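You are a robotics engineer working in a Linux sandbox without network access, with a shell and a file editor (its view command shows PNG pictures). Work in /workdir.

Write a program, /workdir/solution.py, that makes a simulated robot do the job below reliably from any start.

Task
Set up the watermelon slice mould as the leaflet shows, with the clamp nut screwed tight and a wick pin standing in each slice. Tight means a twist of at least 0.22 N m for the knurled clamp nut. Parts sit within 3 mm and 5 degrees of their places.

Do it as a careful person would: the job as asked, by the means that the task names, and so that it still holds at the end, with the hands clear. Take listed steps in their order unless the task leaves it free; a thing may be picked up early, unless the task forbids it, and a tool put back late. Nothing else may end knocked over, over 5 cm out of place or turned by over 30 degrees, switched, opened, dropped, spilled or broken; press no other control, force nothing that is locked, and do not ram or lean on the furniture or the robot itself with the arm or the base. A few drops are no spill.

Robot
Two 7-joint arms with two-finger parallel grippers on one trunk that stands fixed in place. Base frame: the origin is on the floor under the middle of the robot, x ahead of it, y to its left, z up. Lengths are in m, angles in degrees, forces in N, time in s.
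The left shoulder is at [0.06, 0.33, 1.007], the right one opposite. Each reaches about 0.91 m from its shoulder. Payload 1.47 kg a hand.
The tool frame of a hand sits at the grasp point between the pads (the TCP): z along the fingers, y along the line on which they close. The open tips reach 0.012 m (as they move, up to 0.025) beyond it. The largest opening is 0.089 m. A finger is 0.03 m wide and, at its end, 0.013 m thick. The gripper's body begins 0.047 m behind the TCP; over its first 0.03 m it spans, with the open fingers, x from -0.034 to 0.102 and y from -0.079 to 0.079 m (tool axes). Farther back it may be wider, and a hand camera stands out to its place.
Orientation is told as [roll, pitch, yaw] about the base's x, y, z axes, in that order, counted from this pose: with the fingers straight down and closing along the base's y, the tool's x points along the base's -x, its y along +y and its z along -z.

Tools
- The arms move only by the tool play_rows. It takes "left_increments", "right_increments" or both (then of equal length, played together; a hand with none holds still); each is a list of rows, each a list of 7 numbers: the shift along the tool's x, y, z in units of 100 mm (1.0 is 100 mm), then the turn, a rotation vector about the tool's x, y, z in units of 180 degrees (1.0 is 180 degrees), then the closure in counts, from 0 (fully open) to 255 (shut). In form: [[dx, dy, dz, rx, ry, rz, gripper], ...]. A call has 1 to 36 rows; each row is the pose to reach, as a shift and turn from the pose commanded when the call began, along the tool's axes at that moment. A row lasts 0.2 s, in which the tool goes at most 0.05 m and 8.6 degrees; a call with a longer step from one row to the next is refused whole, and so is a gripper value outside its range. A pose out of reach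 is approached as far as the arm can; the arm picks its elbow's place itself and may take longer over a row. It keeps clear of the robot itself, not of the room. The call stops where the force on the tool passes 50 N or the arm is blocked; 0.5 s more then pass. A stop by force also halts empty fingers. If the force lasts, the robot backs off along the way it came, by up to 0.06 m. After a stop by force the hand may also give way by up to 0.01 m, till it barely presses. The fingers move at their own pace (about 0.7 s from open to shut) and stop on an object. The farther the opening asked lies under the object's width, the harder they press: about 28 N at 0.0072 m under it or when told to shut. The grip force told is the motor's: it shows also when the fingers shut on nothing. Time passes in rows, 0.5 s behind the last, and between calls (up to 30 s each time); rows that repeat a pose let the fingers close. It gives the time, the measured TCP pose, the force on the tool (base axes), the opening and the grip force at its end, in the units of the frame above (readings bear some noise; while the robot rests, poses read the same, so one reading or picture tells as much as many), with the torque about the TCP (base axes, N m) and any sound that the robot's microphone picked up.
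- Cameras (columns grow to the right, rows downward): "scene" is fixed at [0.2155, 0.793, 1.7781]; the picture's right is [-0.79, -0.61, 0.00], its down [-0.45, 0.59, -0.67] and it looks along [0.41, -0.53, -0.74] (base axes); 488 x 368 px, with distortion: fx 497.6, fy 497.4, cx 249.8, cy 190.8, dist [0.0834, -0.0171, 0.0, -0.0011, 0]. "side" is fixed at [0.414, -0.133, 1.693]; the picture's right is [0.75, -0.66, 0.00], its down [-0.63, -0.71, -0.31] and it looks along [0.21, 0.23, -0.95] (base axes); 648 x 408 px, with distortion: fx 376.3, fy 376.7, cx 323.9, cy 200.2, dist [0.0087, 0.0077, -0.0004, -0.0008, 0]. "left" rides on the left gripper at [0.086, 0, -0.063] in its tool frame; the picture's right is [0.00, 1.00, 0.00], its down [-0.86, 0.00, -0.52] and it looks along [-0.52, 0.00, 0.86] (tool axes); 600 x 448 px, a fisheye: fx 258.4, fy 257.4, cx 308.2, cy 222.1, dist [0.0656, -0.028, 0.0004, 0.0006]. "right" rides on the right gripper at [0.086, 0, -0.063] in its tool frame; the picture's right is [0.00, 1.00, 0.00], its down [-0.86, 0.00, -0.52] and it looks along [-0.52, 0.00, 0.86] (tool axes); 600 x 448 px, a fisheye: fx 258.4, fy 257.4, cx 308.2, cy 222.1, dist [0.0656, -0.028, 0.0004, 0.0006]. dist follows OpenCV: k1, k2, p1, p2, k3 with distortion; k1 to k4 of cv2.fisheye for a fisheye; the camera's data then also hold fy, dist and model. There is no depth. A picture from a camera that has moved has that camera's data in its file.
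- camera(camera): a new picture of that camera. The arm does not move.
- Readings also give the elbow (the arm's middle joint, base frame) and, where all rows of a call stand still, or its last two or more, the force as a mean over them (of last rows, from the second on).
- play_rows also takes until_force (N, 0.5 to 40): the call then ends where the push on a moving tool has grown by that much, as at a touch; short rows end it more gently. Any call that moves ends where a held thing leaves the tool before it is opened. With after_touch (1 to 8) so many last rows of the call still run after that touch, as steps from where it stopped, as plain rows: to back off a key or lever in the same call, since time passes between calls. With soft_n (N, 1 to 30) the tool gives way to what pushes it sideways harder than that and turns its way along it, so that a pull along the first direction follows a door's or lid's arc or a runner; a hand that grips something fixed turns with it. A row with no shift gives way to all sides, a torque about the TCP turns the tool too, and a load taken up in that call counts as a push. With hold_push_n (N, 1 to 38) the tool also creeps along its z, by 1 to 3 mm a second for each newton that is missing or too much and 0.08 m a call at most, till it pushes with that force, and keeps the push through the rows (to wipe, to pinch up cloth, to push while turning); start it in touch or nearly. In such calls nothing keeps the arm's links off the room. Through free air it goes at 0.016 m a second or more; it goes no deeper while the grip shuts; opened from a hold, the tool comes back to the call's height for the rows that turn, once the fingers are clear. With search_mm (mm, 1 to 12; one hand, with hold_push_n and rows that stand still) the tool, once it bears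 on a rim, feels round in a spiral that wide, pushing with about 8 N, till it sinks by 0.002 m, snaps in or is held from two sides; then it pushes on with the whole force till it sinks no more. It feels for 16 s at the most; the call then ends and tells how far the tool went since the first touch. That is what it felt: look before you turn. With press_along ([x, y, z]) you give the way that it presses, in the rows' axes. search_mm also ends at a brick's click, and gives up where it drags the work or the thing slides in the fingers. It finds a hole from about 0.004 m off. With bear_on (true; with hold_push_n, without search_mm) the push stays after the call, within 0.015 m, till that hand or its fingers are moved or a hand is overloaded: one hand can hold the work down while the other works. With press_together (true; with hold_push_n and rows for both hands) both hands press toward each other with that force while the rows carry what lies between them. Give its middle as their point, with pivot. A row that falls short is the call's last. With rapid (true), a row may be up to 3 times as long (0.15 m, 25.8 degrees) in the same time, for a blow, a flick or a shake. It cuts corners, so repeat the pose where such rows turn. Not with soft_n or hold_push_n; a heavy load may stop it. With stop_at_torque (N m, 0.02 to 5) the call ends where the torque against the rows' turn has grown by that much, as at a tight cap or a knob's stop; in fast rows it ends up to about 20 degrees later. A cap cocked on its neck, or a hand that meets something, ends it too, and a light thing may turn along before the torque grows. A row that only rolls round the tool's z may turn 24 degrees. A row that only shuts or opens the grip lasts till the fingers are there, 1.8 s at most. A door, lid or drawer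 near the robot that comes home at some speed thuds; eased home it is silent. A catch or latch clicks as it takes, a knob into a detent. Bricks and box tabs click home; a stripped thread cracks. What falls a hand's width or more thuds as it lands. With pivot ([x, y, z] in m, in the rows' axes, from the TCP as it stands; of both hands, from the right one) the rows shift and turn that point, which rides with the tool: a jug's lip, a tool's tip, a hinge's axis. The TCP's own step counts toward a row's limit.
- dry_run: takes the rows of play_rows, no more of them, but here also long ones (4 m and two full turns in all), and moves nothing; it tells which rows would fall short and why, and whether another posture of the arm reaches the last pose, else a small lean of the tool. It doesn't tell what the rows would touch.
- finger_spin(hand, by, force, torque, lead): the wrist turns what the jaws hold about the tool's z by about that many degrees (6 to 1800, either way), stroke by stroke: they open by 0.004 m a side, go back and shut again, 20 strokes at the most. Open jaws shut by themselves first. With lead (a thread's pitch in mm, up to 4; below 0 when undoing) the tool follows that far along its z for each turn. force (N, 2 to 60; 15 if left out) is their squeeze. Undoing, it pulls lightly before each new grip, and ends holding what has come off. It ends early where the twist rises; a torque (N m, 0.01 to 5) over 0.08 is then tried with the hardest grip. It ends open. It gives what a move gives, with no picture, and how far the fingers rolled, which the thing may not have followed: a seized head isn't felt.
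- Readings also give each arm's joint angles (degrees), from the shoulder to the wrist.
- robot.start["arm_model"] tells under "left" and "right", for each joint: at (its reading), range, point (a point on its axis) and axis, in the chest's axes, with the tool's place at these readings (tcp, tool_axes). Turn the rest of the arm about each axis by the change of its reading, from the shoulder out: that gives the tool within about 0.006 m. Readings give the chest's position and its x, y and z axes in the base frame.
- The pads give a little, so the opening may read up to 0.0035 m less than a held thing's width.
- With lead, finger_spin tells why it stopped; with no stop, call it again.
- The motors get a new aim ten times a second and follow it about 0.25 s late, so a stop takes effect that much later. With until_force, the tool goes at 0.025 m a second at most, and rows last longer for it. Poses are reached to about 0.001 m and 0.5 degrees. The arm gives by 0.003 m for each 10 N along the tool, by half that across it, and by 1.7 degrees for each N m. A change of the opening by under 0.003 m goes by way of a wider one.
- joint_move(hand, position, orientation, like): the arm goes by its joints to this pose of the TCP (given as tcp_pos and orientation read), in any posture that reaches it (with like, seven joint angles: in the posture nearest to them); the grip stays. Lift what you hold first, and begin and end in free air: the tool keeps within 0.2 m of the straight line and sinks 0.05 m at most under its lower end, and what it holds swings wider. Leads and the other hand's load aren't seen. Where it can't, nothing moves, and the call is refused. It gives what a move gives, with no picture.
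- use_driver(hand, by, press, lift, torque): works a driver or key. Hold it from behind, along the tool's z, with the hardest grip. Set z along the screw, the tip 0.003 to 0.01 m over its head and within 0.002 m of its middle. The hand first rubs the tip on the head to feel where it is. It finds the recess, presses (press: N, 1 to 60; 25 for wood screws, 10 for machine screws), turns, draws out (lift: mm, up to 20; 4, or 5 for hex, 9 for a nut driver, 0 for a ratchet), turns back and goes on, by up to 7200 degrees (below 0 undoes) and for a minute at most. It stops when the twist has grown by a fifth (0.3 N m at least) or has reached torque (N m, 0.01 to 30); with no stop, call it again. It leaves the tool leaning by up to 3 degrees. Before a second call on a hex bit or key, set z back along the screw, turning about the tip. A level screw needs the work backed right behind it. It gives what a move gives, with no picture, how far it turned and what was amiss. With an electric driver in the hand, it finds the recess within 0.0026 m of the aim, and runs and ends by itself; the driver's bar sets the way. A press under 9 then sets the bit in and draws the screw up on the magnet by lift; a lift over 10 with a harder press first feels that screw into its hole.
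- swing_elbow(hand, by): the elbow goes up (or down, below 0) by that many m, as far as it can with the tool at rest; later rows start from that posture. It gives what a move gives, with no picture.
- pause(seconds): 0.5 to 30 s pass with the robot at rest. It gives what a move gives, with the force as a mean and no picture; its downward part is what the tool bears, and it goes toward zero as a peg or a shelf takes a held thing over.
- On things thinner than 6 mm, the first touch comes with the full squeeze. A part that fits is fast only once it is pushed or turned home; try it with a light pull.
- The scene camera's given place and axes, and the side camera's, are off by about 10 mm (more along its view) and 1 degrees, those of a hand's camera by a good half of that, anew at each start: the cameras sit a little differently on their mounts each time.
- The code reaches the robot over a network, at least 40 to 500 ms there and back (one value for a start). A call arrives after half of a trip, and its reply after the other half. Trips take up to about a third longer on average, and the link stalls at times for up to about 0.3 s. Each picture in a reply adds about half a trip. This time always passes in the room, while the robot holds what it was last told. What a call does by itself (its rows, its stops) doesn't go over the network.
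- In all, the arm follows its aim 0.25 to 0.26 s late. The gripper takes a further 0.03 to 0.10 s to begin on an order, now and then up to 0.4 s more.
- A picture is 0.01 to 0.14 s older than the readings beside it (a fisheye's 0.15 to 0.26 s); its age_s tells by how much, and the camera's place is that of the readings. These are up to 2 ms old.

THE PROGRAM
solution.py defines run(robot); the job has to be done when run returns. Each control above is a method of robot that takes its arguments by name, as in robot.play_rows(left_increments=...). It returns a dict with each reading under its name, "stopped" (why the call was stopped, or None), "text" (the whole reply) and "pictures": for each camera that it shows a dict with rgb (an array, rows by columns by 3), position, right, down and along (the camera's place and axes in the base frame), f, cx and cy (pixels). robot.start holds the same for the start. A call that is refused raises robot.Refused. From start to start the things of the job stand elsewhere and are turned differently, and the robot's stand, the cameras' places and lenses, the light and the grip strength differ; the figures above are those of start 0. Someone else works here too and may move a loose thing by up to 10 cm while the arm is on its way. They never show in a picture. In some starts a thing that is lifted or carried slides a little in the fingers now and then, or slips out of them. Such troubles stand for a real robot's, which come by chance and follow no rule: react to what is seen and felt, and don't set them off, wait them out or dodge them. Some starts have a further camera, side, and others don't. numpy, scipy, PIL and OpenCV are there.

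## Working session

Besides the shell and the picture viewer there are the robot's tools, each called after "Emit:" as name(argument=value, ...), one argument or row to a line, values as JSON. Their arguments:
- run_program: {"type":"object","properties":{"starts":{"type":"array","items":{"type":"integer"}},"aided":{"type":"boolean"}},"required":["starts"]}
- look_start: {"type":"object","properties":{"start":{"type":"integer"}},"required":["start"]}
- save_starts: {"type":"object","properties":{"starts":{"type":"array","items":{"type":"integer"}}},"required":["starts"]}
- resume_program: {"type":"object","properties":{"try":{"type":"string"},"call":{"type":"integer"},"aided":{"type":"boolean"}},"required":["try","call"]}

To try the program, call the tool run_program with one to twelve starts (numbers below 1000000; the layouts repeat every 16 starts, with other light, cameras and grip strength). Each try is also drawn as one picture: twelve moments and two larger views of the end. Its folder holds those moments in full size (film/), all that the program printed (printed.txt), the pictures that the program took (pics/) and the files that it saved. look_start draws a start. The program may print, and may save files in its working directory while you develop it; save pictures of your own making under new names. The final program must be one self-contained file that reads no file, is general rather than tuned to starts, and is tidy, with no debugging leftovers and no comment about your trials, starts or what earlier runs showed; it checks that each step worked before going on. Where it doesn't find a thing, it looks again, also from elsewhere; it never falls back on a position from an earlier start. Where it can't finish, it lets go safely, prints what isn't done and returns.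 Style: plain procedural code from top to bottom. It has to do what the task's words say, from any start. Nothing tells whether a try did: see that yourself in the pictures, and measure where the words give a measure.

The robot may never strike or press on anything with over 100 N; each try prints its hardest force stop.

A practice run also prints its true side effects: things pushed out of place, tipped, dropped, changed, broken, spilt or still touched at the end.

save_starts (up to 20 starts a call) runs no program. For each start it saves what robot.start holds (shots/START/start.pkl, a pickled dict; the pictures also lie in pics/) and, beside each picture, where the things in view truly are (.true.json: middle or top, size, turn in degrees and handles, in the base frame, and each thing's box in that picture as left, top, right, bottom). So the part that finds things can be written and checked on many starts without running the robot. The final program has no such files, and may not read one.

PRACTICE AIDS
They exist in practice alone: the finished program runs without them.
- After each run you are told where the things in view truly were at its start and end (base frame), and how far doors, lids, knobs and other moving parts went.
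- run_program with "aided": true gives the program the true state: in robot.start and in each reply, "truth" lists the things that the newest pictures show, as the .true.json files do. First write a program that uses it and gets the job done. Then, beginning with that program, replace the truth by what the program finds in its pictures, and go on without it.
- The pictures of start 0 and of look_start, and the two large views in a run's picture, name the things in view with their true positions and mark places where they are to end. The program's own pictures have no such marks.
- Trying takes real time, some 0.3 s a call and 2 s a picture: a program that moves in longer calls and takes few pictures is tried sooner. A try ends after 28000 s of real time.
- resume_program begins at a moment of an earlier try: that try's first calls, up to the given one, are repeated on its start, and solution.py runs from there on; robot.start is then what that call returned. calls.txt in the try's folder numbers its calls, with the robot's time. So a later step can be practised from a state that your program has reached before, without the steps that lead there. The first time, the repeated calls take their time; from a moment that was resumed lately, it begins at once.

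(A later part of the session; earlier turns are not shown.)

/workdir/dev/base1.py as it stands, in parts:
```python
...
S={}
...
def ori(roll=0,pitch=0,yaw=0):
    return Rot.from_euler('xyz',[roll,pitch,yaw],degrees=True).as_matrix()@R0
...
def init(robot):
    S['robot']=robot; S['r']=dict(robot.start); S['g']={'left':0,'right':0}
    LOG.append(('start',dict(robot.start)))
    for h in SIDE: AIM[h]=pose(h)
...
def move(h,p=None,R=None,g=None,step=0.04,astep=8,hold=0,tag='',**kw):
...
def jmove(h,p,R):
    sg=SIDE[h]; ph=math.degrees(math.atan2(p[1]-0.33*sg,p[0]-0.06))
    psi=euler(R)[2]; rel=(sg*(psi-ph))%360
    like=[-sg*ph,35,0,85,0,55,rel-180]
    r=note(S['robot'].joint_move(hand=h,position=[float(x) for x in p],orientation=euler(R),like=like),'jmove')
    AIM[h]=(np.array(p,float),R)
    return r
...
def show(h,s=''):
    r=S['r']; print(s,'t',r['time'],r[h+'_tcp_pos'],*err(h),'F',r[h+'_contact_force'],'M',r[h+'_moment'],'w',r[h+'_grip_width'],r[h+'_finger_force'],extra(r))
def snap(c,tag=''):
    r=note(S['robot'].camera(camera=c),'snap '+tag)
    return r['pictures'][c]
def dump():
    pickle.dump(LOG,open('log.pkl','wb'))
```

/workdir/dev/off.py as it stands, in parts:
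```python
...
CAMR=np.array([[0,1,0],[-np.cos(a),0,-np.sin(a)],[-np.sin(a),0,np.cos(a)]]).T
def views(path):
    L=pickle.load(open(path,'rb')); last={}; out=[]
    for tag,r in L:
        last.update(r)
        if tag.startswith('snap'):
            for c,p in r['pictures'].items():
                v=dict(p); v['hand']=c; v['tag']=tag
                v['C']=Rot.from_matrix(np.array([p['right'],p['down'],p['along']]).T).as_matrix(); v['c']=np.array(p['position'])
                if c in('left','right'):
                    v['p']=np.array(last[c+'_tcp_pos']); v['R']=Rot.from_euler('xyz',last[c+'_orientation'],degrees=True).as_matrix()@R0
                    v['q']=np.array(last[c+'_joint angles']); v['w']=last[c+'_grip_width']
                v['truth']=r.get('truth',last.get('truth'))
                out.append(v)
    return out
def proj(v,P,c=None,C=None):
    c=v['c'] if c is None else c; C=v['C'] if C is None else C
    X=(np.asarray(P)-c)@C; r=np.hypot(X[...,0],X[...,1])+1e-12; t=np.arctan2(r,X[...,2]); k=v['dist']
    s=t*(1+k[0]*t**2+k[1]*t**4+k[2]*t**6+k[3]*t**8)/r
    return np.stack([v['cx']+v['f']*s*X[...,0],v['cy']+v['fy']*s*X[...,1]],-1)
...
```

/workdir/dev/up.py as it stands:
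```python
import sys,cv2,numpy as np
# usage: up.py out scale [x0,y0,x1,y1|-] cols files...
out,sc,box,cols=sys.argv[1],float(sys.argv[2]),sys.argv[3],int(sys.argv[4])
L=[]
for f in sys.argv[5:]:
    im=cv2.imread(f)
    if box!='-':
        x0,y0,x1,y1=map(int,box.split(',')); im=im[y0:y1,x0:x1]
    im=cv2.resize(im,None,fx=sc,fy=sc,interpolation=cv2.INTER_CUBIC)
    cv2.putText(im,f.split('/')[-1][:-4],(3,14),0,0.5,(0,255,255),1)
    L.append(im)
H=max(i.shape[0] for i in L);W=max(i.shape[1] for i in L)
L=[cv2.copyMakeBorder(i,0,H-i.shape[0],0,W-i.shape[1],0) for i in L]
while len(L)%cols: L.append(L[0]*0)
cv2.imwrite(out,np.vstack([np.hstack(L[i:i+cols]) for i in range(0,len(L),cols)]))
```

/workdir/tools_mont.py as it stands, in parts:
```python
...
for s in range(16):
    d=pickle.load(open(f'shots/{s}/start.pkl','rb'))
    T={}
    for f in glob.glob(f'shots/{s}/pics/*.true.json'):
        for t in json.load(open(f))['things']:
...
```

```bash
cd /workdir; cat $(ls -d runs/*|tail -1)/printed.txt
```

```text
jmove t 2.7 [0.6001, 0.2991, 0.9501] [ 0.1 -0.9  0.1] [-0.  -0.2  0. ] F [0.1, -0.3, 0.4] M [0.04, 0.02, -0.01] w 0.0888 0.0 []
[-12.3, 14.8, 17.4, 102.0, -4.9, 63.8, -83.3]
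pause t 3.8 [0.5999, 0.2999, 0.9501] [-0.1 -0.1  0.1] [-0.  -0.1  0. ] F [0.5, -0.7, -0.2] M [-0.03, 0.03, -0.05] w 0.0888 0.0 []
pause t 4.9 [0.5999, 0.2999, 0.95] [-0.1 -0.1  0. ] [-0.  -0.1  0. ] F [-0.3, 1.0, 0.1] M [0.0, 0.02, 0.0] w 0.0888 0.1 []
pause t 6.0 [0.5999, 0.2999, 0.95] [-0.1 -0.1  0. ] [-0.  -0.1  0. ] F [-0.6, -0.4, 0.2] M [-0.01, -0.01, 0.03] w 0.0888 0.1 []
pause t 7.2 [0.5999, 0.2999, 0.95] [-0.1 -0.1  0. ] [-0.  -0.1  0. ] F [0.4, 0.2, 0.1] M [-0.01, -0.02, -0.05] w 0.0888 0.2 []
zero t 8.0 [0.5999, 0.2999, 0.95] [-0.1 -0.1  0. ] [-0.  -0.1  0. ] F [0.8, -0.6, 0.8] M [-0.04, -0.01, 0.02] w 0.0888 0.1 []
zero t 8.8 [0.5999, 0.2998, 0.95] [-0.1 -0.2  0. ] [-0.  -0.1  0. ] F [-0.9, -0.1, 0.6] M [0.0, 0.01, 0.01] w 0.0888 0.1 []
zero t 9.6 [0.5999, 0.2999, 0.95] [-0.1 -0.1  0. ] [-0.  -0.1  0. ] F [-0.7, -0.2, 0.3] M [0.0, 0.02, 0.01] w 0.0888 0.0 []
zero t 10.4 [0.5999, 0.2998, 0.95] [-0.1 -0.2  0. ] [-0.  -0.1  0. ] F [0.2, -0.3, -0.5] M [-0.02, 0.0, 0.0] w 0.0888 0.1 []
zero t 11.3 [0.5999, 0.2999, 0.95] [-0.1 -0.1  0. ] [-0.  -0.1  0. ] F [-0.2, -0.1, 0.8] M [0.0, -0.02, 0.02] w 0.0888 0.1 []
zero hold t 12.9 [0.5999, 0.2998, 0.95] [-0.1 -0.2  0. ] [-0.  -0.1  0. ] F [-0.6, 0.6, -0.1] M [-0.01, -0.03, -0.01] w 0.0888 0.0 []
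zero hold t 14.5 [0.5999, 0.2998, 0.95] [-0.1 -0.2  0. ] [-0.  -0.1  0. ] F [-0.4, -0.4, -0.4] M [-0.01, 0.0, 0.03] w 0.0888 0.1 []
zero hold t 16.1 [0.5999, 0.2999, 0.95] [-0.1 -0.1  0. ] [-0.  -0.1  0. ] F [-0.5, 0.5, 0.1] M [0.01, 0.01, -0.05] w 0.0888 0.0 []
zero hold t 17.8 [0.5999, 0.2999, 0.95] [-0.1 -0.1  0. ] [-0.  -0.1  0. ] F [0.2, -1.0, 0.6] M [0.01, -0.01, 0.02] w 0.0888 0.1 []
zero hold t 19.5 [0.5999, 0.2999, 0.95] [-0.1 -0.1  0. ] [-0.  -0.1  0. ] F [0.1, 0.8, -0.4] M [0.0, -0.03, 0.0] w 0.0888 0.0 []
0.3 t 20.3 [0.5999, 0.2999, 0.95] [-0.4 -0.1  0. ] [-0.  -0.1  0. ] F [0.4, 0.8, -0.2] M [0.01, 0.0, -0.01] w 0.0888 0.1 []
0.3 t 21.1 [0.5999, 0.2998, 0.95] [-0.7 -0.2  0. ] [-0.  -0.1  0. ] F [-0.2, 0.0, 0.0] M [-0.02, 0.03, 0.0] w 0.0888 0.1 []
0.3 t 21.9 [0.5999, 0.2999, 0.95] [-1.  -0.1  0. ] [-0.  -0.1  0. ] F [0.6, 0.7, -0.3] M [0.03, 0.01, -0.01] w 0.0888 0.0 []
0.3 t 22.8 [0.601, 0.3001, 0.9499] [-0.2  0.1 -0.1] [-0.  -0.1  0. ] F [-0.7, -0.8, 0.1] M [-0.01, -0.03, 0.01] w 0.0888 0.1 []
0.3 t 23.6 [0.6008, 0.3001, 0.9498] [-0.7  0.1 -0.2] [-0.  -0.1  0. ] F [-0.2, -0.1, 0.4] M [0.01, -0.02, -0.02] w 0.0888 0.1 []
0.3 t 24.4 [0.6018, 0.3002, 0.9499] [ 0.   0.2 -0.1] [-0.  -0.1  0. ] F [0.2, 0.2, -0.1] M [-0.02, 0.03, -0.03] w 0.0888 0.1 []
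down5 t 25.6 [0.6011, 0.2998, 0.9448] [-0.7 -0.2 -0.2] [-0.  -0.1  0. ] F [0.6, -0.1, -0.4] M [0.0, -0.02, 0.0] w 0.0888 0.0 []
down5 t 26.9 [0.6014, 0.3002, 0.94] [-0.4  0.2  0. ] [-0.  -0.1  0. ] F [-0.3, -0.2, -0.3] M [-0.01, 0.0, -0.03] w 0.0888 0.0 []
down5 t 28.1 [0.6016, 0.2999, 0.935] [-0.2 -0.1  0. ] [-0.  -0.1  0. ] F [0.3, -0.7, 1.3] M [-0.01, -0.03, 0.01] w 0.0888 0.0 []
down5 t 29.3 [0.601, 0.2997, 0.93] [-0.8 -0.3  0. ] [-0.  -0.1  0. ] F [0.0, 0.6, -0.5] M [-0.03, -0.02, -0.01] w 0.0888 0.1 []
down5 t 30.6 [0.602, 0.2997, 0.9253] [ 0.2 -0.3  0.3] [-0.  -0.1  0. ] F [0.0, 0.3, 0.4] M [0.02, -0.02, -0.01] w 0.0888 0.0 []
down5 t 31.8 [0.602, 0.3005, 0.9196] [ 0.2  0.5 -0.4] [-0.  -0.1  0. ] F [0.6, 0.2, 0.2] M [0.01, -0.01, 0.01] w 0.0888 0.1 []
long t 34.0 [0.6201, 0.0806, 0.9002] [0.1 0.6 0.2] [ 0.19  0.12 -0.  ] F [0.4, 0.5, -0.2] M [-0.03, 0.0, -0.02] w 0.0888 0.0 []
[14.5, 31.8, 12.5, 85.1, -7.5, 64.1, -1.5]
  pause t 35.2 [0.6191, 0.0797, 0.9] [-0.9 -0.3  0. ] [ 0.19  0.12 -0.2 ] F [-0.3, -0.2, -0.6] M [0.01, 0.0, 0.0] w 0.0888 0.1 []
long t 39.0 [0.6499, 0.3504, 0.8999] [-0.1  0.4 -0.1] [-0.12 -0.19 -0.1 ] F [-0.6, -0.5, 0.4] M [0.0, 0.0, -0.01] w 0.0888 0.1 []
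[-23.9, 28.8, 26.9, 92.7, -14.2, 61.7, -143.2]
  pause t 40.1 [0.6498, 0.3504, 0.8999] [-0.2  0.4 -0.1] [-0.04 -0.14 -0.1 ] F [0.9, 0.4, -0.3] M [0.01, 0.02, -0.04] w 0.0888 0.1 []
long t 43.9 [0.6214, 0.0809, 0.9004] [1.4 0.9 0.4] [ 0.04 -0.14  0.3 ] F [0.6, -0.4, -0.3] M [-0.02, 0.03, -0.02] w 0.0888 0.2 []
[14.8, 31.7, 12.0, 85.2, -7.1, 63.8, -1.6]
  pause t 45.1 [0.6208, 0.0803, 0.9005] [0.8 0.3 0.5] [-0.05 -0.09 -0.  ] F [0.1, 0.5, 1.1] M [0.01, -0.03, 0.01] w 0.0888 0.1 []
long t 49.1 [0.6499, 0.3498, 0.8999] [-0.1 -0.2 -0.1] [-0.19  0.12 -0.2 ] F [0.5, 0.2, -0.3] M [-0.02, 0.01, 0.01] w 0.0888 0.0 []
[-24.8, 29.3, 28.3, 92.3, -15.1, 62.4, -142.7]
  pause t 50.2 [0.6497, 0.3497, 0.8999] [-0.3 -0.3 -0.1] [-0.14  0.04 -0.1 ] F [0.2, -0.7, -0.2] M [0.01, -0.02, 0.01] w 0.0888 0.0 []
long t 54.2 [0.6203, 0.0795, 0.9002] [ 0.3 -0.5  0.2] [-0.19 -0.12 -0.  ] F [0.4, 0.0, 0.6] M [0.03, -0.02, -0.01] w 0.0888 0.1 []
[13.9, 31.7, 13.2, 85.5, -7.6, 63.5, -1.4]
  pause t 55.3 [0.6202, 0.0796, 0.9003] [ 0.2 -0.4  0.3] [-0.19 -0.12 -0.1 ] F [-0.1, 0.2, 0.1] M [-0.01, 0.03, 0.01] w 0.0888 0.0 []
long t 59.2 [0.6501, 0.3497, 0.899] [ 0.1 -0.3 -1. ] [-0.12 -0.19 -0.3 ] F [0.5, 0.0, -1.3] M [-0.01, 0.03, -0.02] w 0.0888 0.1 []
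[-24.3, 29.0, 27.5, 92.7, -14.6, 61.7, -143.1]
  pause t 60.3 [0.65, 0.3499, 0.8993] [ 0.  -0.1 -0.7] [ 0.01 -0.22 -0.1 ] F [-0.1, 0.6, 0.7] M [0.04, 0.02, 0.03] w 0.0888 0.2 []
jmove t 62.7 [0.7332, 0.0805, 0.8485] [-1.8  0.5 -1.5] [ 0.1 -0.1 -0. ] F [1.0, 0.5, -0.4] M [-0.02, 0.01, 0.0] w 0.0888 0.0 []
[18.6, 69.3, 7.0, 28.1, -6.7, 82.8, -68.1]
jmove t 65.1 [0.7349, 0.1499, 0.8504] [-0.1 -0.1  0.4] [0.  0.  0.2] F [-0.2, -0.3, -0.4] M [-0.01, -0.04, -0.02] w 0.0888 0.0 []
[15.5, 56.3, -1.1, 51.2, 0.9, 72.5, 14.8]
jmove t 67.8 [0.5602, 0.2298, 0.8502] [ 0.2 -0.2  0.2] [-0.2 -0.1 -0.2] F [-0.6, -0.7, 0.6] M [0.0, 0.0, -0.04] w 0.0888 0.1 []
[0.9, 16.2, 10.9, 117.2, -3.8, 46.9, -76.2]
g 0 t 69.6 [0.5592, 0.2189, 0.7747] [-0.8 -1.1 -0.3] [-0.1  0.  -0.1] F [0.3, 0.1, 0.2] M [0.05, -0.02, 0.02] w 0.0888 0.1 []
touch t 72.2 [0.5594, 0.2196, 0.7632] [0. 0. 0.] [0. 0. 0.] F [-1.4, 0.0, 0.7] M [0.04, -0.01, -0.03] w 0.0888 0.0 ["stopped in row 9 (left hand): the force on the tool changed by as much as was asked; the commanded pose now lies on the row's line, as far along as the tool got"]
  pause t 73.3 [0.5595, 0.2196, 0.7633] [0.1 0.  0.1] [0. 0. 0.] F [-0.2, -0.3, 0.8] M [0.0, 0.03, 0.03] w 0.0888 0.3 []
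g 60 t 74.9 [0.5607, 0.2201, 0.775] [0.7 0.1 0. ] [0. 0. 0.] F [-0.3, -0.1, 0.6] M [0.02, -0.02, -0.01] w 0.0674 0.1 []
touch t 77.8 [0.561, 0.2207, 0.7583] [0. 0. 0.] [0. 0. 0.] F [-0.7, 0.3, 0.2] M [0.05, 0.01, -0.01] w 0.0674 0.1 ["stopped in row 11 (left hand): the force on the tool changed by as much as was asked; the commanded pose now lies on the row's line, as far along as the tool got"]
  pause t 79.0 [0.5612, 0.2207, 0.7583] [0.2 0.  0. ] [0. 0. 0.] F [-0.7, 0.1, 0.7] M [-0.02, 0.01, 0.0] w 0.0674 0.1 []
g 120 t 80.6 [0.56, 0.22, 0.7748] [ 0.   0.  -0.2] [0. 0. 0.] F [-0.1, 1.0, 0.0] M [0.02, -0.01, 0.02] w 0.0464 0.2 []
touch t 83.2 [0.5598, 0.2196, 0.7623] [0. 0. 0.] [0. 0. 0.] F [0.5, 0.8, 0.7] M [-0.01, -0.01, 0.02] w 0.0464 0.0 ["stopped in row 9 (left hand): the force on the tool changed by as much as was asked; the commanded pose now lies on the row's line, as far along as the tool got"]
  pause t 84.3 [0.5598, 0.2195, 0.7623] [ 0.  -0.1  0. ] [0. 0. 0.] F [0.2, -0.5, 1.0] M [0.01, 0.05, 0.02] w 0.0464 0.1 []
g 160 t 85.9 [0.5592, 0.22, 0.7742] [-0.8  0.  -0.8] [0. 0. 0.] F [-0.2, 0.2, -0.1] M [0.0, 0.0, 0.0] w 0.0328 0.1 []
touch t 88.3 [0.5599, 0.2203, 0.7637] [0. 0. 0.] [0. 0. 0.] F [-0.2, -0.3, 1.6] M [0.04, 0.0, -0.02] w 0.0328 0.1 ["stopped in row 8 (left hand): the force on the tool changed by as much as was asked; the commanded pose now lies on the row's line, as far along as the tool got"]
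  pause t 89.5 [0.5599, 0.2203, 0.7637] [0. 0. 0.] [-0.  -0.1  0. ] F [-0.2, 0.6, 1.3] M [0.0, 0.01, -0.01] w 0.0328 0.7 []
g 200 t 91.1 [0.5596, 0.22, 0.7746] [-0.4  0.  -0.4] [-0.  -0.1  0. ] F [0.7, 1.1, 0.8] M [0.0, 0.02, 0.03] w 0.019 0.2 []
touch t 93.5 [0.5602, 0.2199, 0.7642] [0. 0. 0.] [0. 0. 0.] F [-0.8, -0.1, 0.4] M [0.03, 0.03, 0.03] w 0.019 0.1 ["stopped in row 8 (left hand): the force on the tool changed by as much as was asked; the commanded pose now lies on the row's line, as far along as the tool got"]
  pause t 94.6 [0.5602, 0.2199, 0.7642] [0. 0. 0.] [0. 0. 0.] F [-0.7, -0.2, 0.9] M [0.01, 0.02, 0.0] w 0.019 0.0 []
g 225 t 96.2 [0.56, 0.22, 0.7743] [ 0.   0.  -0.7] [ 0.   0.  -0.1] F [0.3, 0.7, 0.1] M [0.03, -0.02, 0.0] w 0.011 0.0 []
touch t 98.7 [0.5595, 0.22, 0.7642] [0. 0. 0.] [0. 0. 0.] F [0.0, 1.1, 0.3] M [0.01, 0.0, 0.0] w 0.011 0.0 ["stopped in row 8 (left hand): the force on the tool changed by as much as was asked; the commanded pose now lies on the row's line, as far along as the tool got"]
  pause t 99.8 [0.5606, 0.2203, 0.7639] [ 1.1  0.3 -0.3] [0. 0. 0.] F [-1.2, 0.0, 0.9] M [0.0, 0.01, -0.01] w 0.011 0.2 []
g 255 t 101.4 [0.5601, 0.2202, 0.7748] [ 0.1  0.2 -0.2] [0. 0. 0.] F [-0.2, -1.0, -0.4] M [0.03, -0.02, -0.02] w 0.0 23.3 []
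touch t 103.8 [0.56, 0.2201, 0.7632] [0. 0. 0.] [0. 0. 0.] F [0.1, 0.5, -0.1] M [0.04, 0.05, 0.04] w 0.0 21.7 ["stopped in row 8 (left hand): the force on the tool changed by as much as was asked; the commanded pose now lies on the row's line, as far along as the tool got"]
  pause t 105.0 [0.56, 0.2201, 0.7632] [0. 0. 0.] [0. 0. 0.] F [1.0, 0.2, 0.6] M [-0.02, -0.03, 0.0] w 0.0 22.5 []
120.79053449630737
```

```bash
cd /workdir; cat > dev/e4.py <<'E'
CAMP=np.array([0.086,0,-0.063]); ALONG=np.array([-0.518,0,0.8554]); DOWN=np.array([-0.8554,0,-0.518])
def view(h,C,R,D,tag,up=0.1,j=False):
    d=ALONG-up*DOWN; d/=np.linalg.norm(d)
    p=np.array(C)-R@(CAMP+D*d)
    (jmove if j else move)(h,p,R) if j else move(h,p,R,hold=2)
    show(h,tag); snap(h,tag)
def run(robot):
    init(robot)
    h='left'
    jmove(h,[0.55,0.3,0.95],ori(0,0,90))
    view(h,[0.551,0.327,0.771],ori(0,20,170),0.11,'core',up=0.3)
    view(h,[0.655,0.385,0.771],ori(0,-10,270),0.125,'div',up=0.1)
    view(h,[0.808,0.281,0.76],ori(0,-35,20),0.125,'nut',up=-0.2)
    jmove('left',[0.6,0.1,0.95],ori(0,0,90))
    move('left',g=220,hold=3)
    h='right'
    jmove(h,[0.55,-0.2,0.95],ori(0,0,-20))
    view(h,[0.645,-0.134,0.78],ori(0,-10,-10),0.125,'pin',up=0.0)
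    # right hand looks at the left one
    move(h,[0.55,-0.2,0.95])
    R=Rot.from_euler('x',60,degrees=True).as_matrix()@ori(0,0,-90)
    R=Rot.from_euler('x',115,degrees=True).as_matrix()@ori(0,0,-90)
    R=Rot.from_euler('x',75,degrees=True).as_matrix()@ori(0,0,-90)
    move(h,[0.6,-0.08,0.9],R,hold=2); show(h,'obs'); print(S['r']['right_joint angles'])
    snap(h,'hand')
    move('left',R=ori(0,0,180),hold=2); show('left'); snap(h,'hand')
    move('left',g=130,hold=2); snap(h,'hand')
    dump()
E
cat dev/base1.py dev/e4.py > solution.py
```

```text
(no output)
```

Emit:
run_program(
  starts=[3],
)

```text
start 3: the program ran to its end; ended at 37 s after 19 calls; force stops 0; side effects: none; picture: runs/007_start3/film.png
truly, at the start (base frame, m): grooved mould core middle [0.551, 0.327, 0.755], turned 95.0 degrees; mould divider middle [0.655, 0.385, 0.763], turned 0.0 degrees; mould divider middle [0.655, 0.349, 0.763], turned 0.0 degrees; mould divider middle [0.655, 0.313, 0.763], turned 0.0 degrees; mould divider middle [0.655, 0.277, 0.763], turned 0.0 degrees; mould divider middle [0.655, 0.241, 0.763], turned 0.0 degrees; mould divider middle [0.655, 0.205, 0.763], turned 0.0 degrees; wick pin middle [0.584, -0.081, 0.769], turned 0.0 degrees; wick pin middle [0.586, -0.136, 0.769], turned 0.0 degrees; wick pin middle [0.585, -0.189, 0.769], turned 0.0 degrees; wick pin middle [0.645, -0.079, 0.769], turned 0.0 degrees; wick pin middle [0.645, -0.134, 0.769], turned 0.0 degrees; wick pin middle [0.644, -0.19, 0.769], turned 0.0 degrees; knurled clamp nut middle [0.808, 0.281, 0.758], turned -6.0 degrees; slice mould pan middle [0.635, 0.08, 0.768], turned -90.0 degrees
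truly, at the end (base frame, m): grooved mould core middle [0.557, 0.275, 0.755], turned 104.0 degrees; mould divider middle [0.637, 0.386, 0.763], turned 1.0 degrees; mould divider middle [0.637, 0.35, 0.763], turned 1.0 degrees; mould divider middle [0.638, 0.314, 0.763], turned 1.0 degrees; mould divider middle [0.639, 0.278, 0.763], turned 1.0 degrees; mould divider middle [0.64, 0.241, 0.763], turned 1.0 degrees; mould divider middle [0.64, 0.206, 0.763], turned 1.0 degrees; wick pin middle [0.578, -0.082, 0.769], turned 1.0 degrees; wick pin middle [0.579, -0.137, 0.769], turned 1.0 degrees; wick pin middle [0.581, -0.19, 0.769], turned 1.0 degrees; wick pin middle [0.638, -0.078, 0.769], turned 1.0 degrees; wick pin middle [0.64, -0.134, 0.769], turned 1.0 degrees; wick pin middle [0.641, -0.19, 0.769], turned 1.0 degrees; knurled clamp nut middle [0.802, 0.271, 0.758], turned 15.0 degrees; slice mould pan middle [0.624, 0.08, 0.768], turned -89.0 degrees; mould board middle [0.674, 0.082, 0.743], turned -89.0 degrees
core t 6.0 [0.4819, 0.3385, 0.7922] [-0.3 -0.6  0.3] [-0.13 -0.18  0.07] F [-0.3, -0.7, -0.7] M [0.0, 0.04, 0.02] w 0.0888 0.2 []
div t 9.8 [0.6543, 0.3617, 0.8261] [-0.7 -0.2  0.4] [-0.2  -0.1  -0.08] F [-0.6, 0.3, -0.2] M [-0.02, 0.01, 0.02] w 0.0888 0.0 []
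nut t 13.9 [0.7943, 0.2743, 0.7843] [ 0.8 -1.4 -0.5] [ 0.11 -0.07  0.06] F [-0.1, 0.3, -0.2] M [-0.01, 0.01, 0.0] w 0.0888 0.1 []
pin t 25.9 [0.6584, -0.1368, 0.8289] [ 0.3 -0.5  2. ] [ 0.1  -0.02 -0.18] F [-0.1, -0.6, -0.8] M [-0.01, -0.01, 0.0] w 0.0888 0.1 []
obs t 31.7 [0.5995, -0.0802, 0.8982] [-0.5 -0.2 -1.8] [-0.1   0.18 -0.02] F [-0.3, -0.2, 0.1] M [0.01, 0.0, 0.0] w 0.0888 0.0 []
[-21.3, 37.0, 29.7, 106.1, 69.9, 63.8, -134.5]
 t 35.4 [0.6003, 0.0998, 0.9503] [ 0.3 -0.2  0.3] [0.  0.1 0. ] F [-0.4, -0.1, 1.0] M [0.0, -0.01, 0.02] w 0.0122 0.1 []
```

```bash
cd /workdir; D=$(ls -d runs/*|tail -1); python3 dev/up.py v/a.png 1.1 - 3 $(ls $D/pics/*_{left,right}.png | grep -v 000_)
```

```text
(no output)
```

View /workdir/v/a.png

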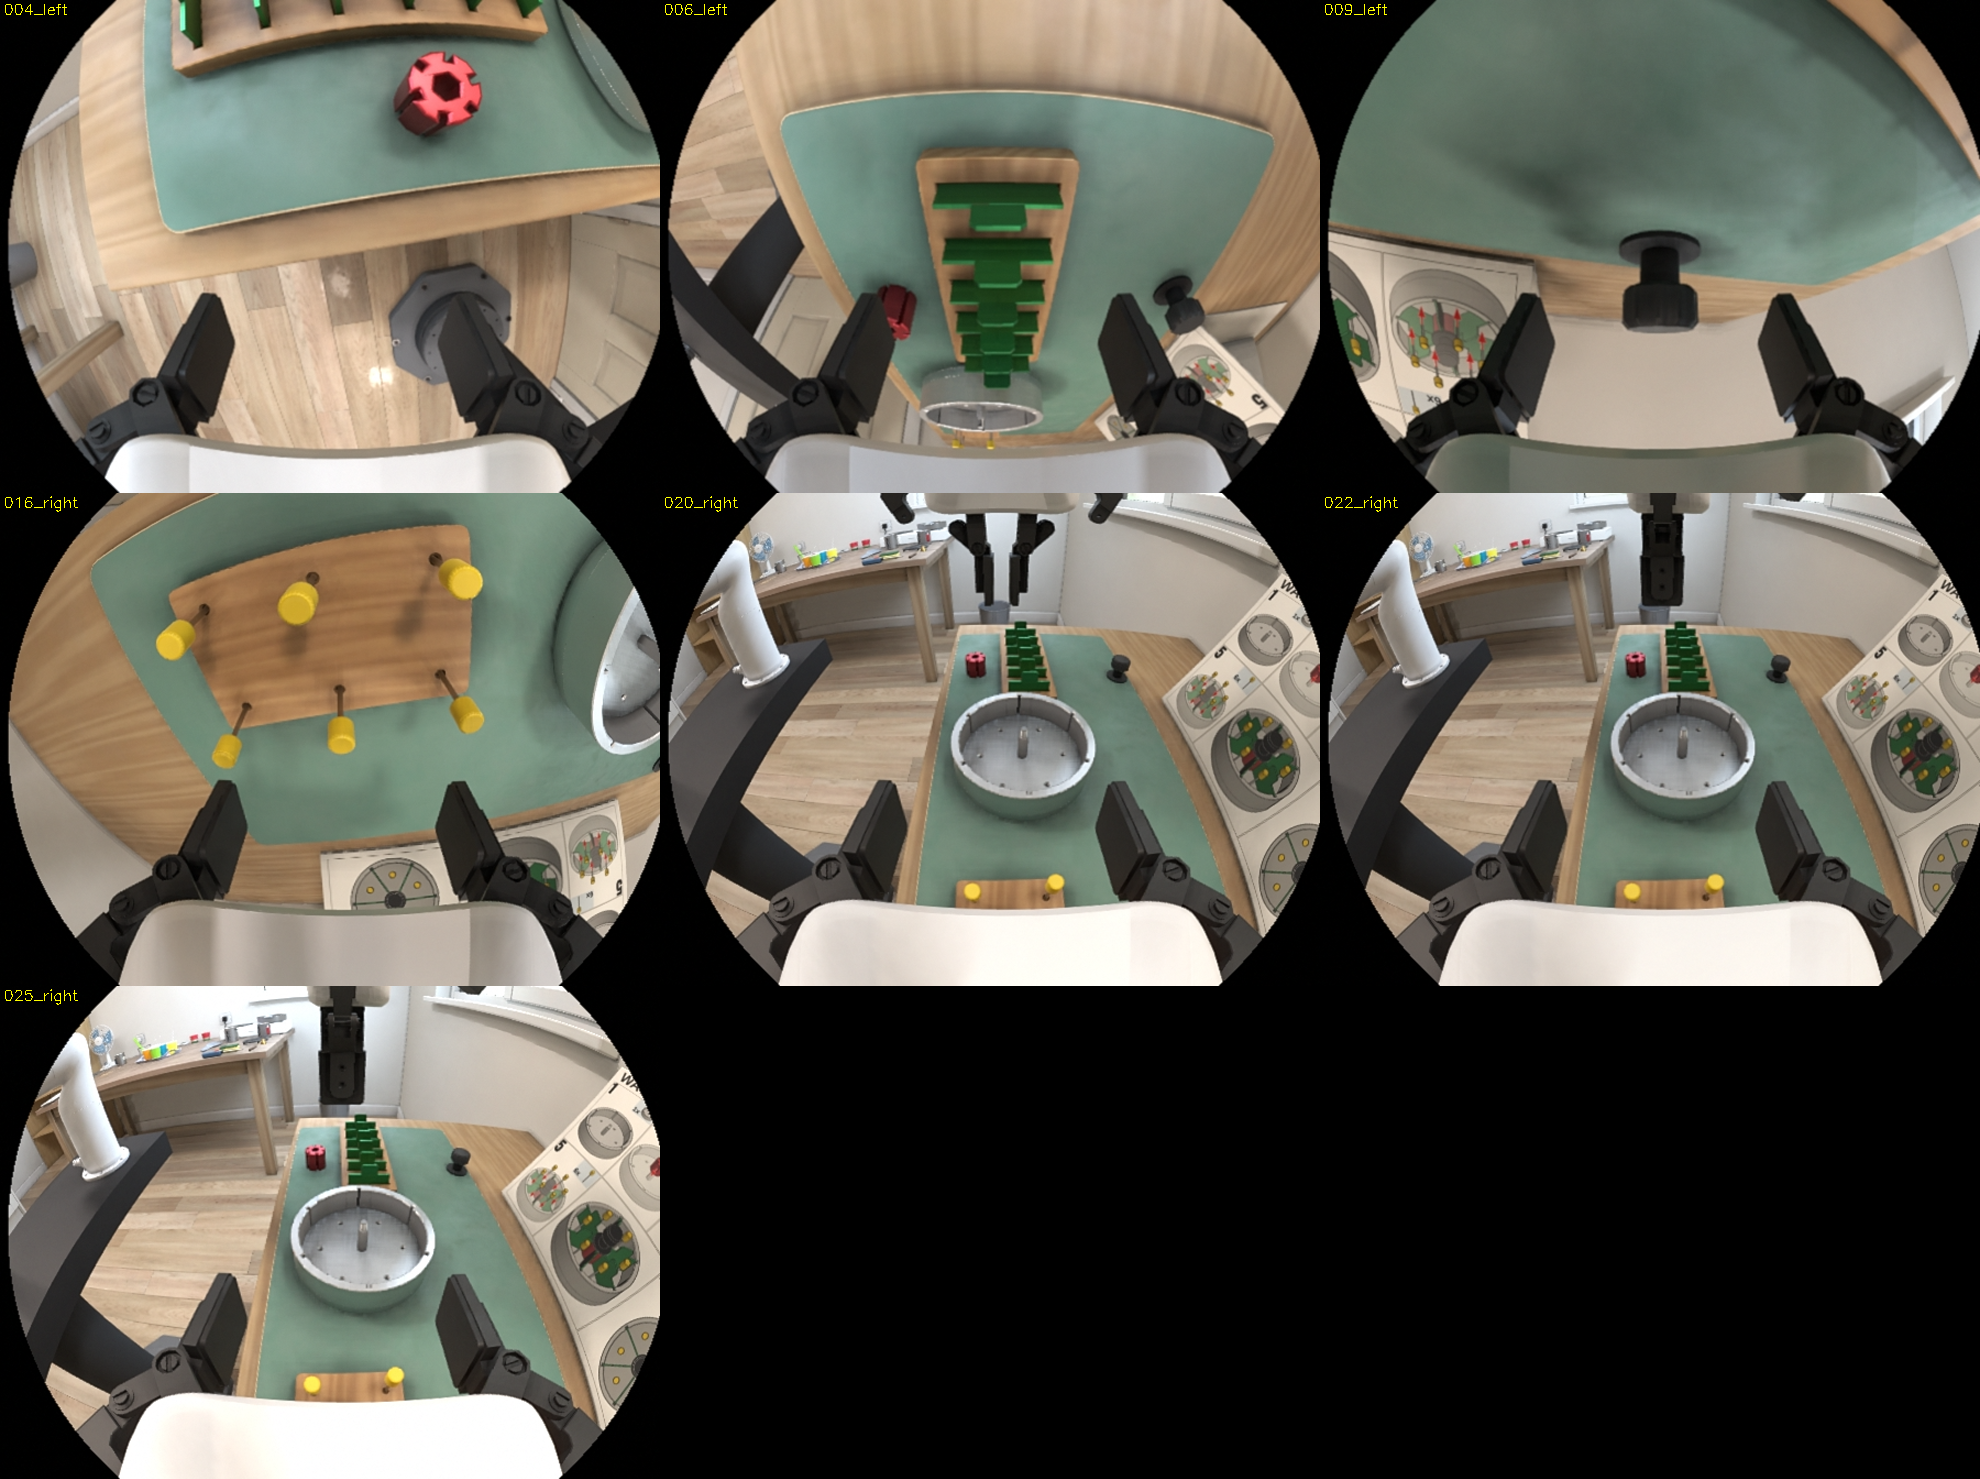

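```bash
cd /workdir; cat > dev/c4.py <<'E'
import sys; sys.path.insert(0,'dev')
from off import *
V=views('runs/007_start3/log.pkl')
X={'left':np.array([-1.9102,-0.5392,-2.9469,-5.8879,13.1548,-0.8735])/1000,'right':np.array([2.2556,-0.5566,-13.2244,2.1897,-5.0828,-1.9499])/1000}
for v in V:
    x=X[v['hand']]; v['c'],v['C']=v['p']+v['R']@(CAMP+x[:3]), v['R']@CAMR@Rot.from_rotvec(x[3:6]).as_matrix()
def plane(v,o,a,b,ha,hb,res=0.0001,grid=0.005):
    ga=np.arange(-ha,ha,res); gb=np.arange(hb,-hb,-res); B,A=np.meshgrid(gb,ga,indexing='ij')
    uv=proj(v,np.array(o)+A[...,None]*np.array(a)+B[...,None]*np.array(b)).astype(np.float32)
    im=cv2.remap(v['rgb'],uv[...,0],uv[...,1],cv2.INTER_CUBIC); im=(255*(im/255.)**0.6).astype(np.uint8)
    for i in np.arange(-20,21)*grid:
        for j in np.arange(-20,21)*grid:
            cv2.circle(im,(int(round((i+ha)/res)),int(round((hb-j)/res))),2 if (i==0 or j==0) else 1,(255,255,0) if (i==0 or j==0) else (0,0,255),-1)
    return im
if __name__=='__main__':
  L=[plane(V[0],[0.557,0.275,0.771],[1,0,0],[0,1,0],0.04,0.03),plane(V[1],[0.655,0.386,0.763],[1,0,0],[0,0,1],0.04,0.03),
   plane(V[2],[0.802,0.271,0.758],[0.34,-0.94,0],[0,0,1],0.04,0.03),plane(V[3],[0.640,-0.134,0.775],[0,1,0],[0,0,1],0.04,0.03),
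   plane(V[4],[0.6,0.1,0.955],[1,0,0],[0,0,1],0.04,0.03),plane(V[5],[0.6,0.08,0.955],[1,0,0],[0,0,1],0.04,0.03)]
  L=[l[:600,:800] for l in L]
  cv2.imwrite('v/a.png',np.vstack([np.hstack(L[i:i+2]) for i in(0,2,4)])[...,::-1])
E
python3 dev/c4.py
```

```text
(no output)
```

View /workdir/v/a.png

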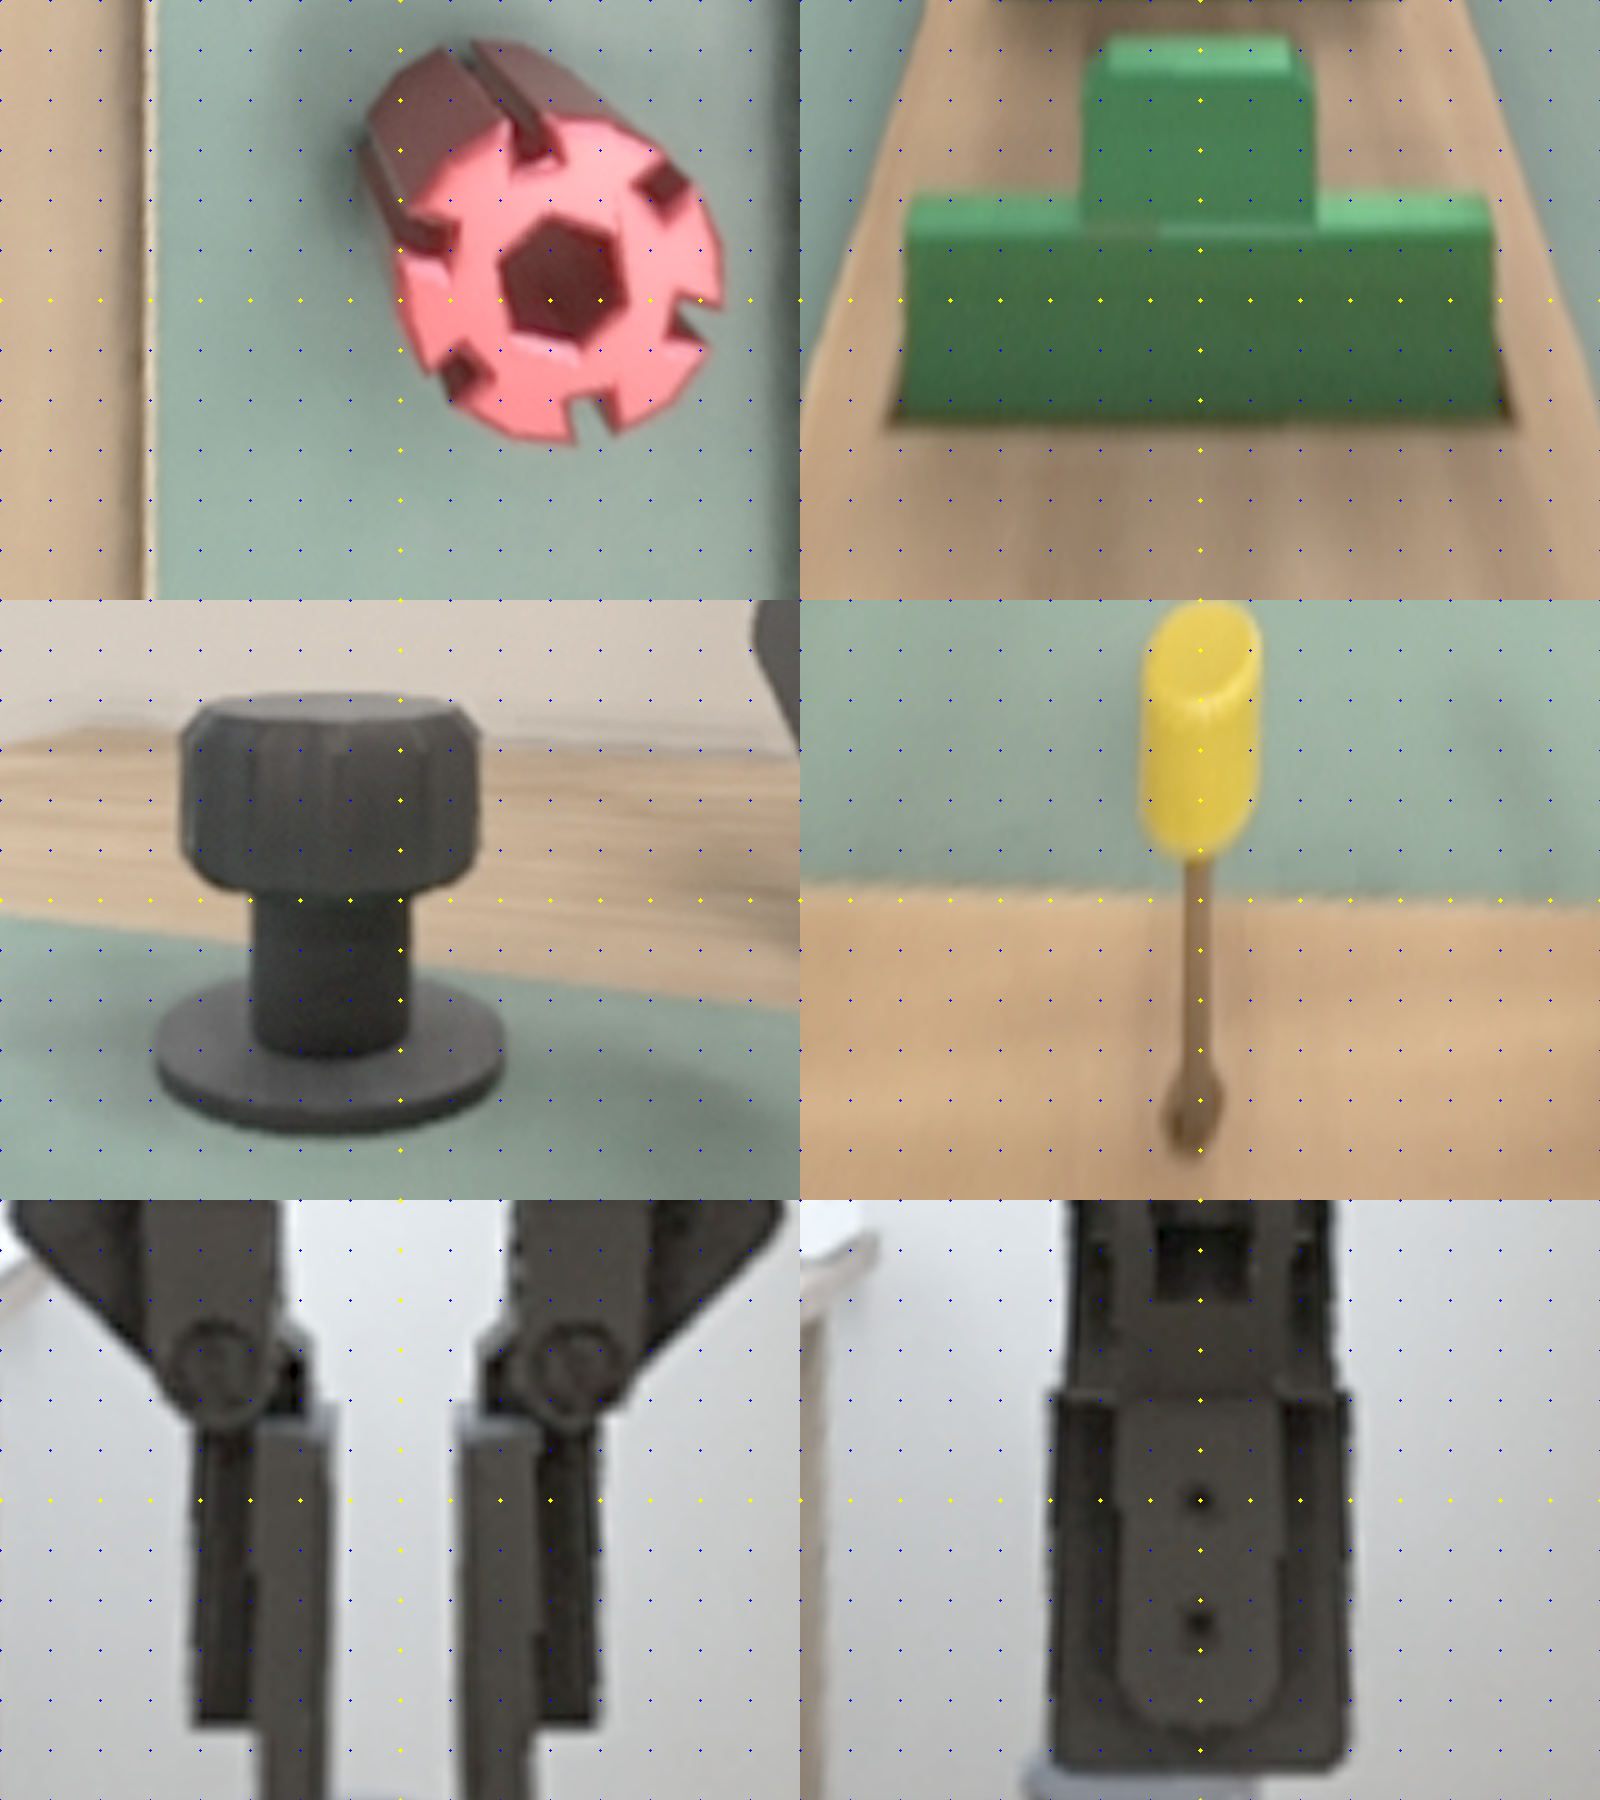

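View /workdir/runs/007_start3/film.png

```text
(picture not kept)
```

```bash
cd /workdir; cat > dev/c5.py <<'E'
import sys,json,glob; sys.path.insert(0,'dev')
from off import *
def projr(p,P):
    C=np.array([p['right'],p['down'],p['along']]).T; X=(P-np.array(p['position']))@C
    x,y=X[...,0]/X[...,2],X[...,1]/X[...,2]; r=x*x+y*y; k=p['dist']; s=1+k[0]*r+k[1]*r*r
    return np.stack([p['cx']+p['f']*x*s,p['cy']+p['fy']*y*s],-1)
L=[]
for s in [0,1,2,3,4,5,10,11,13,14,15,9]:
    d=pickle.load(open(f'shots/{s}/start.pkl','rb'))
    T=[t for f in glob.glob(f'shots/{s}/pics/*.true.json') for t in json.load(open(f))['things'] if t['name']=='mould divider']
    c=np.array(min(t['centre'] for t in T))-[0.02,0.125,0]
    X,Y=np.meshgrid(np.arange(0.5,-0.25,-0.002),np.arange(0.55,-0.7,-0.002),indexing='ij')
    p=d['pictures']['side']; uv=projr(p,np.stack([c[0]+X,c[1]+Y,X*0+0.73],-1)).astype(np.float32)
    im=cv2.remap(p['rgb'],uv[...,0],uv[...,1],cv2.INTER_CUBIC)
    for i in range(0,375,50):
        for j in range(25,625,50): cv2.circle(im,(j,i),2,(255,0,0),-1)
    cv2.putText(im,str(s),(5,25),0,0.8,(255,255,0),2); L.append(im)
cv2.imwrite('v/a.png',np.vstack([np.hstack(L[i:i+3]) for i in range(0,12,3)])[...,::-1])
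E
python3 dev/c5.py
```

```text
(no output)
```

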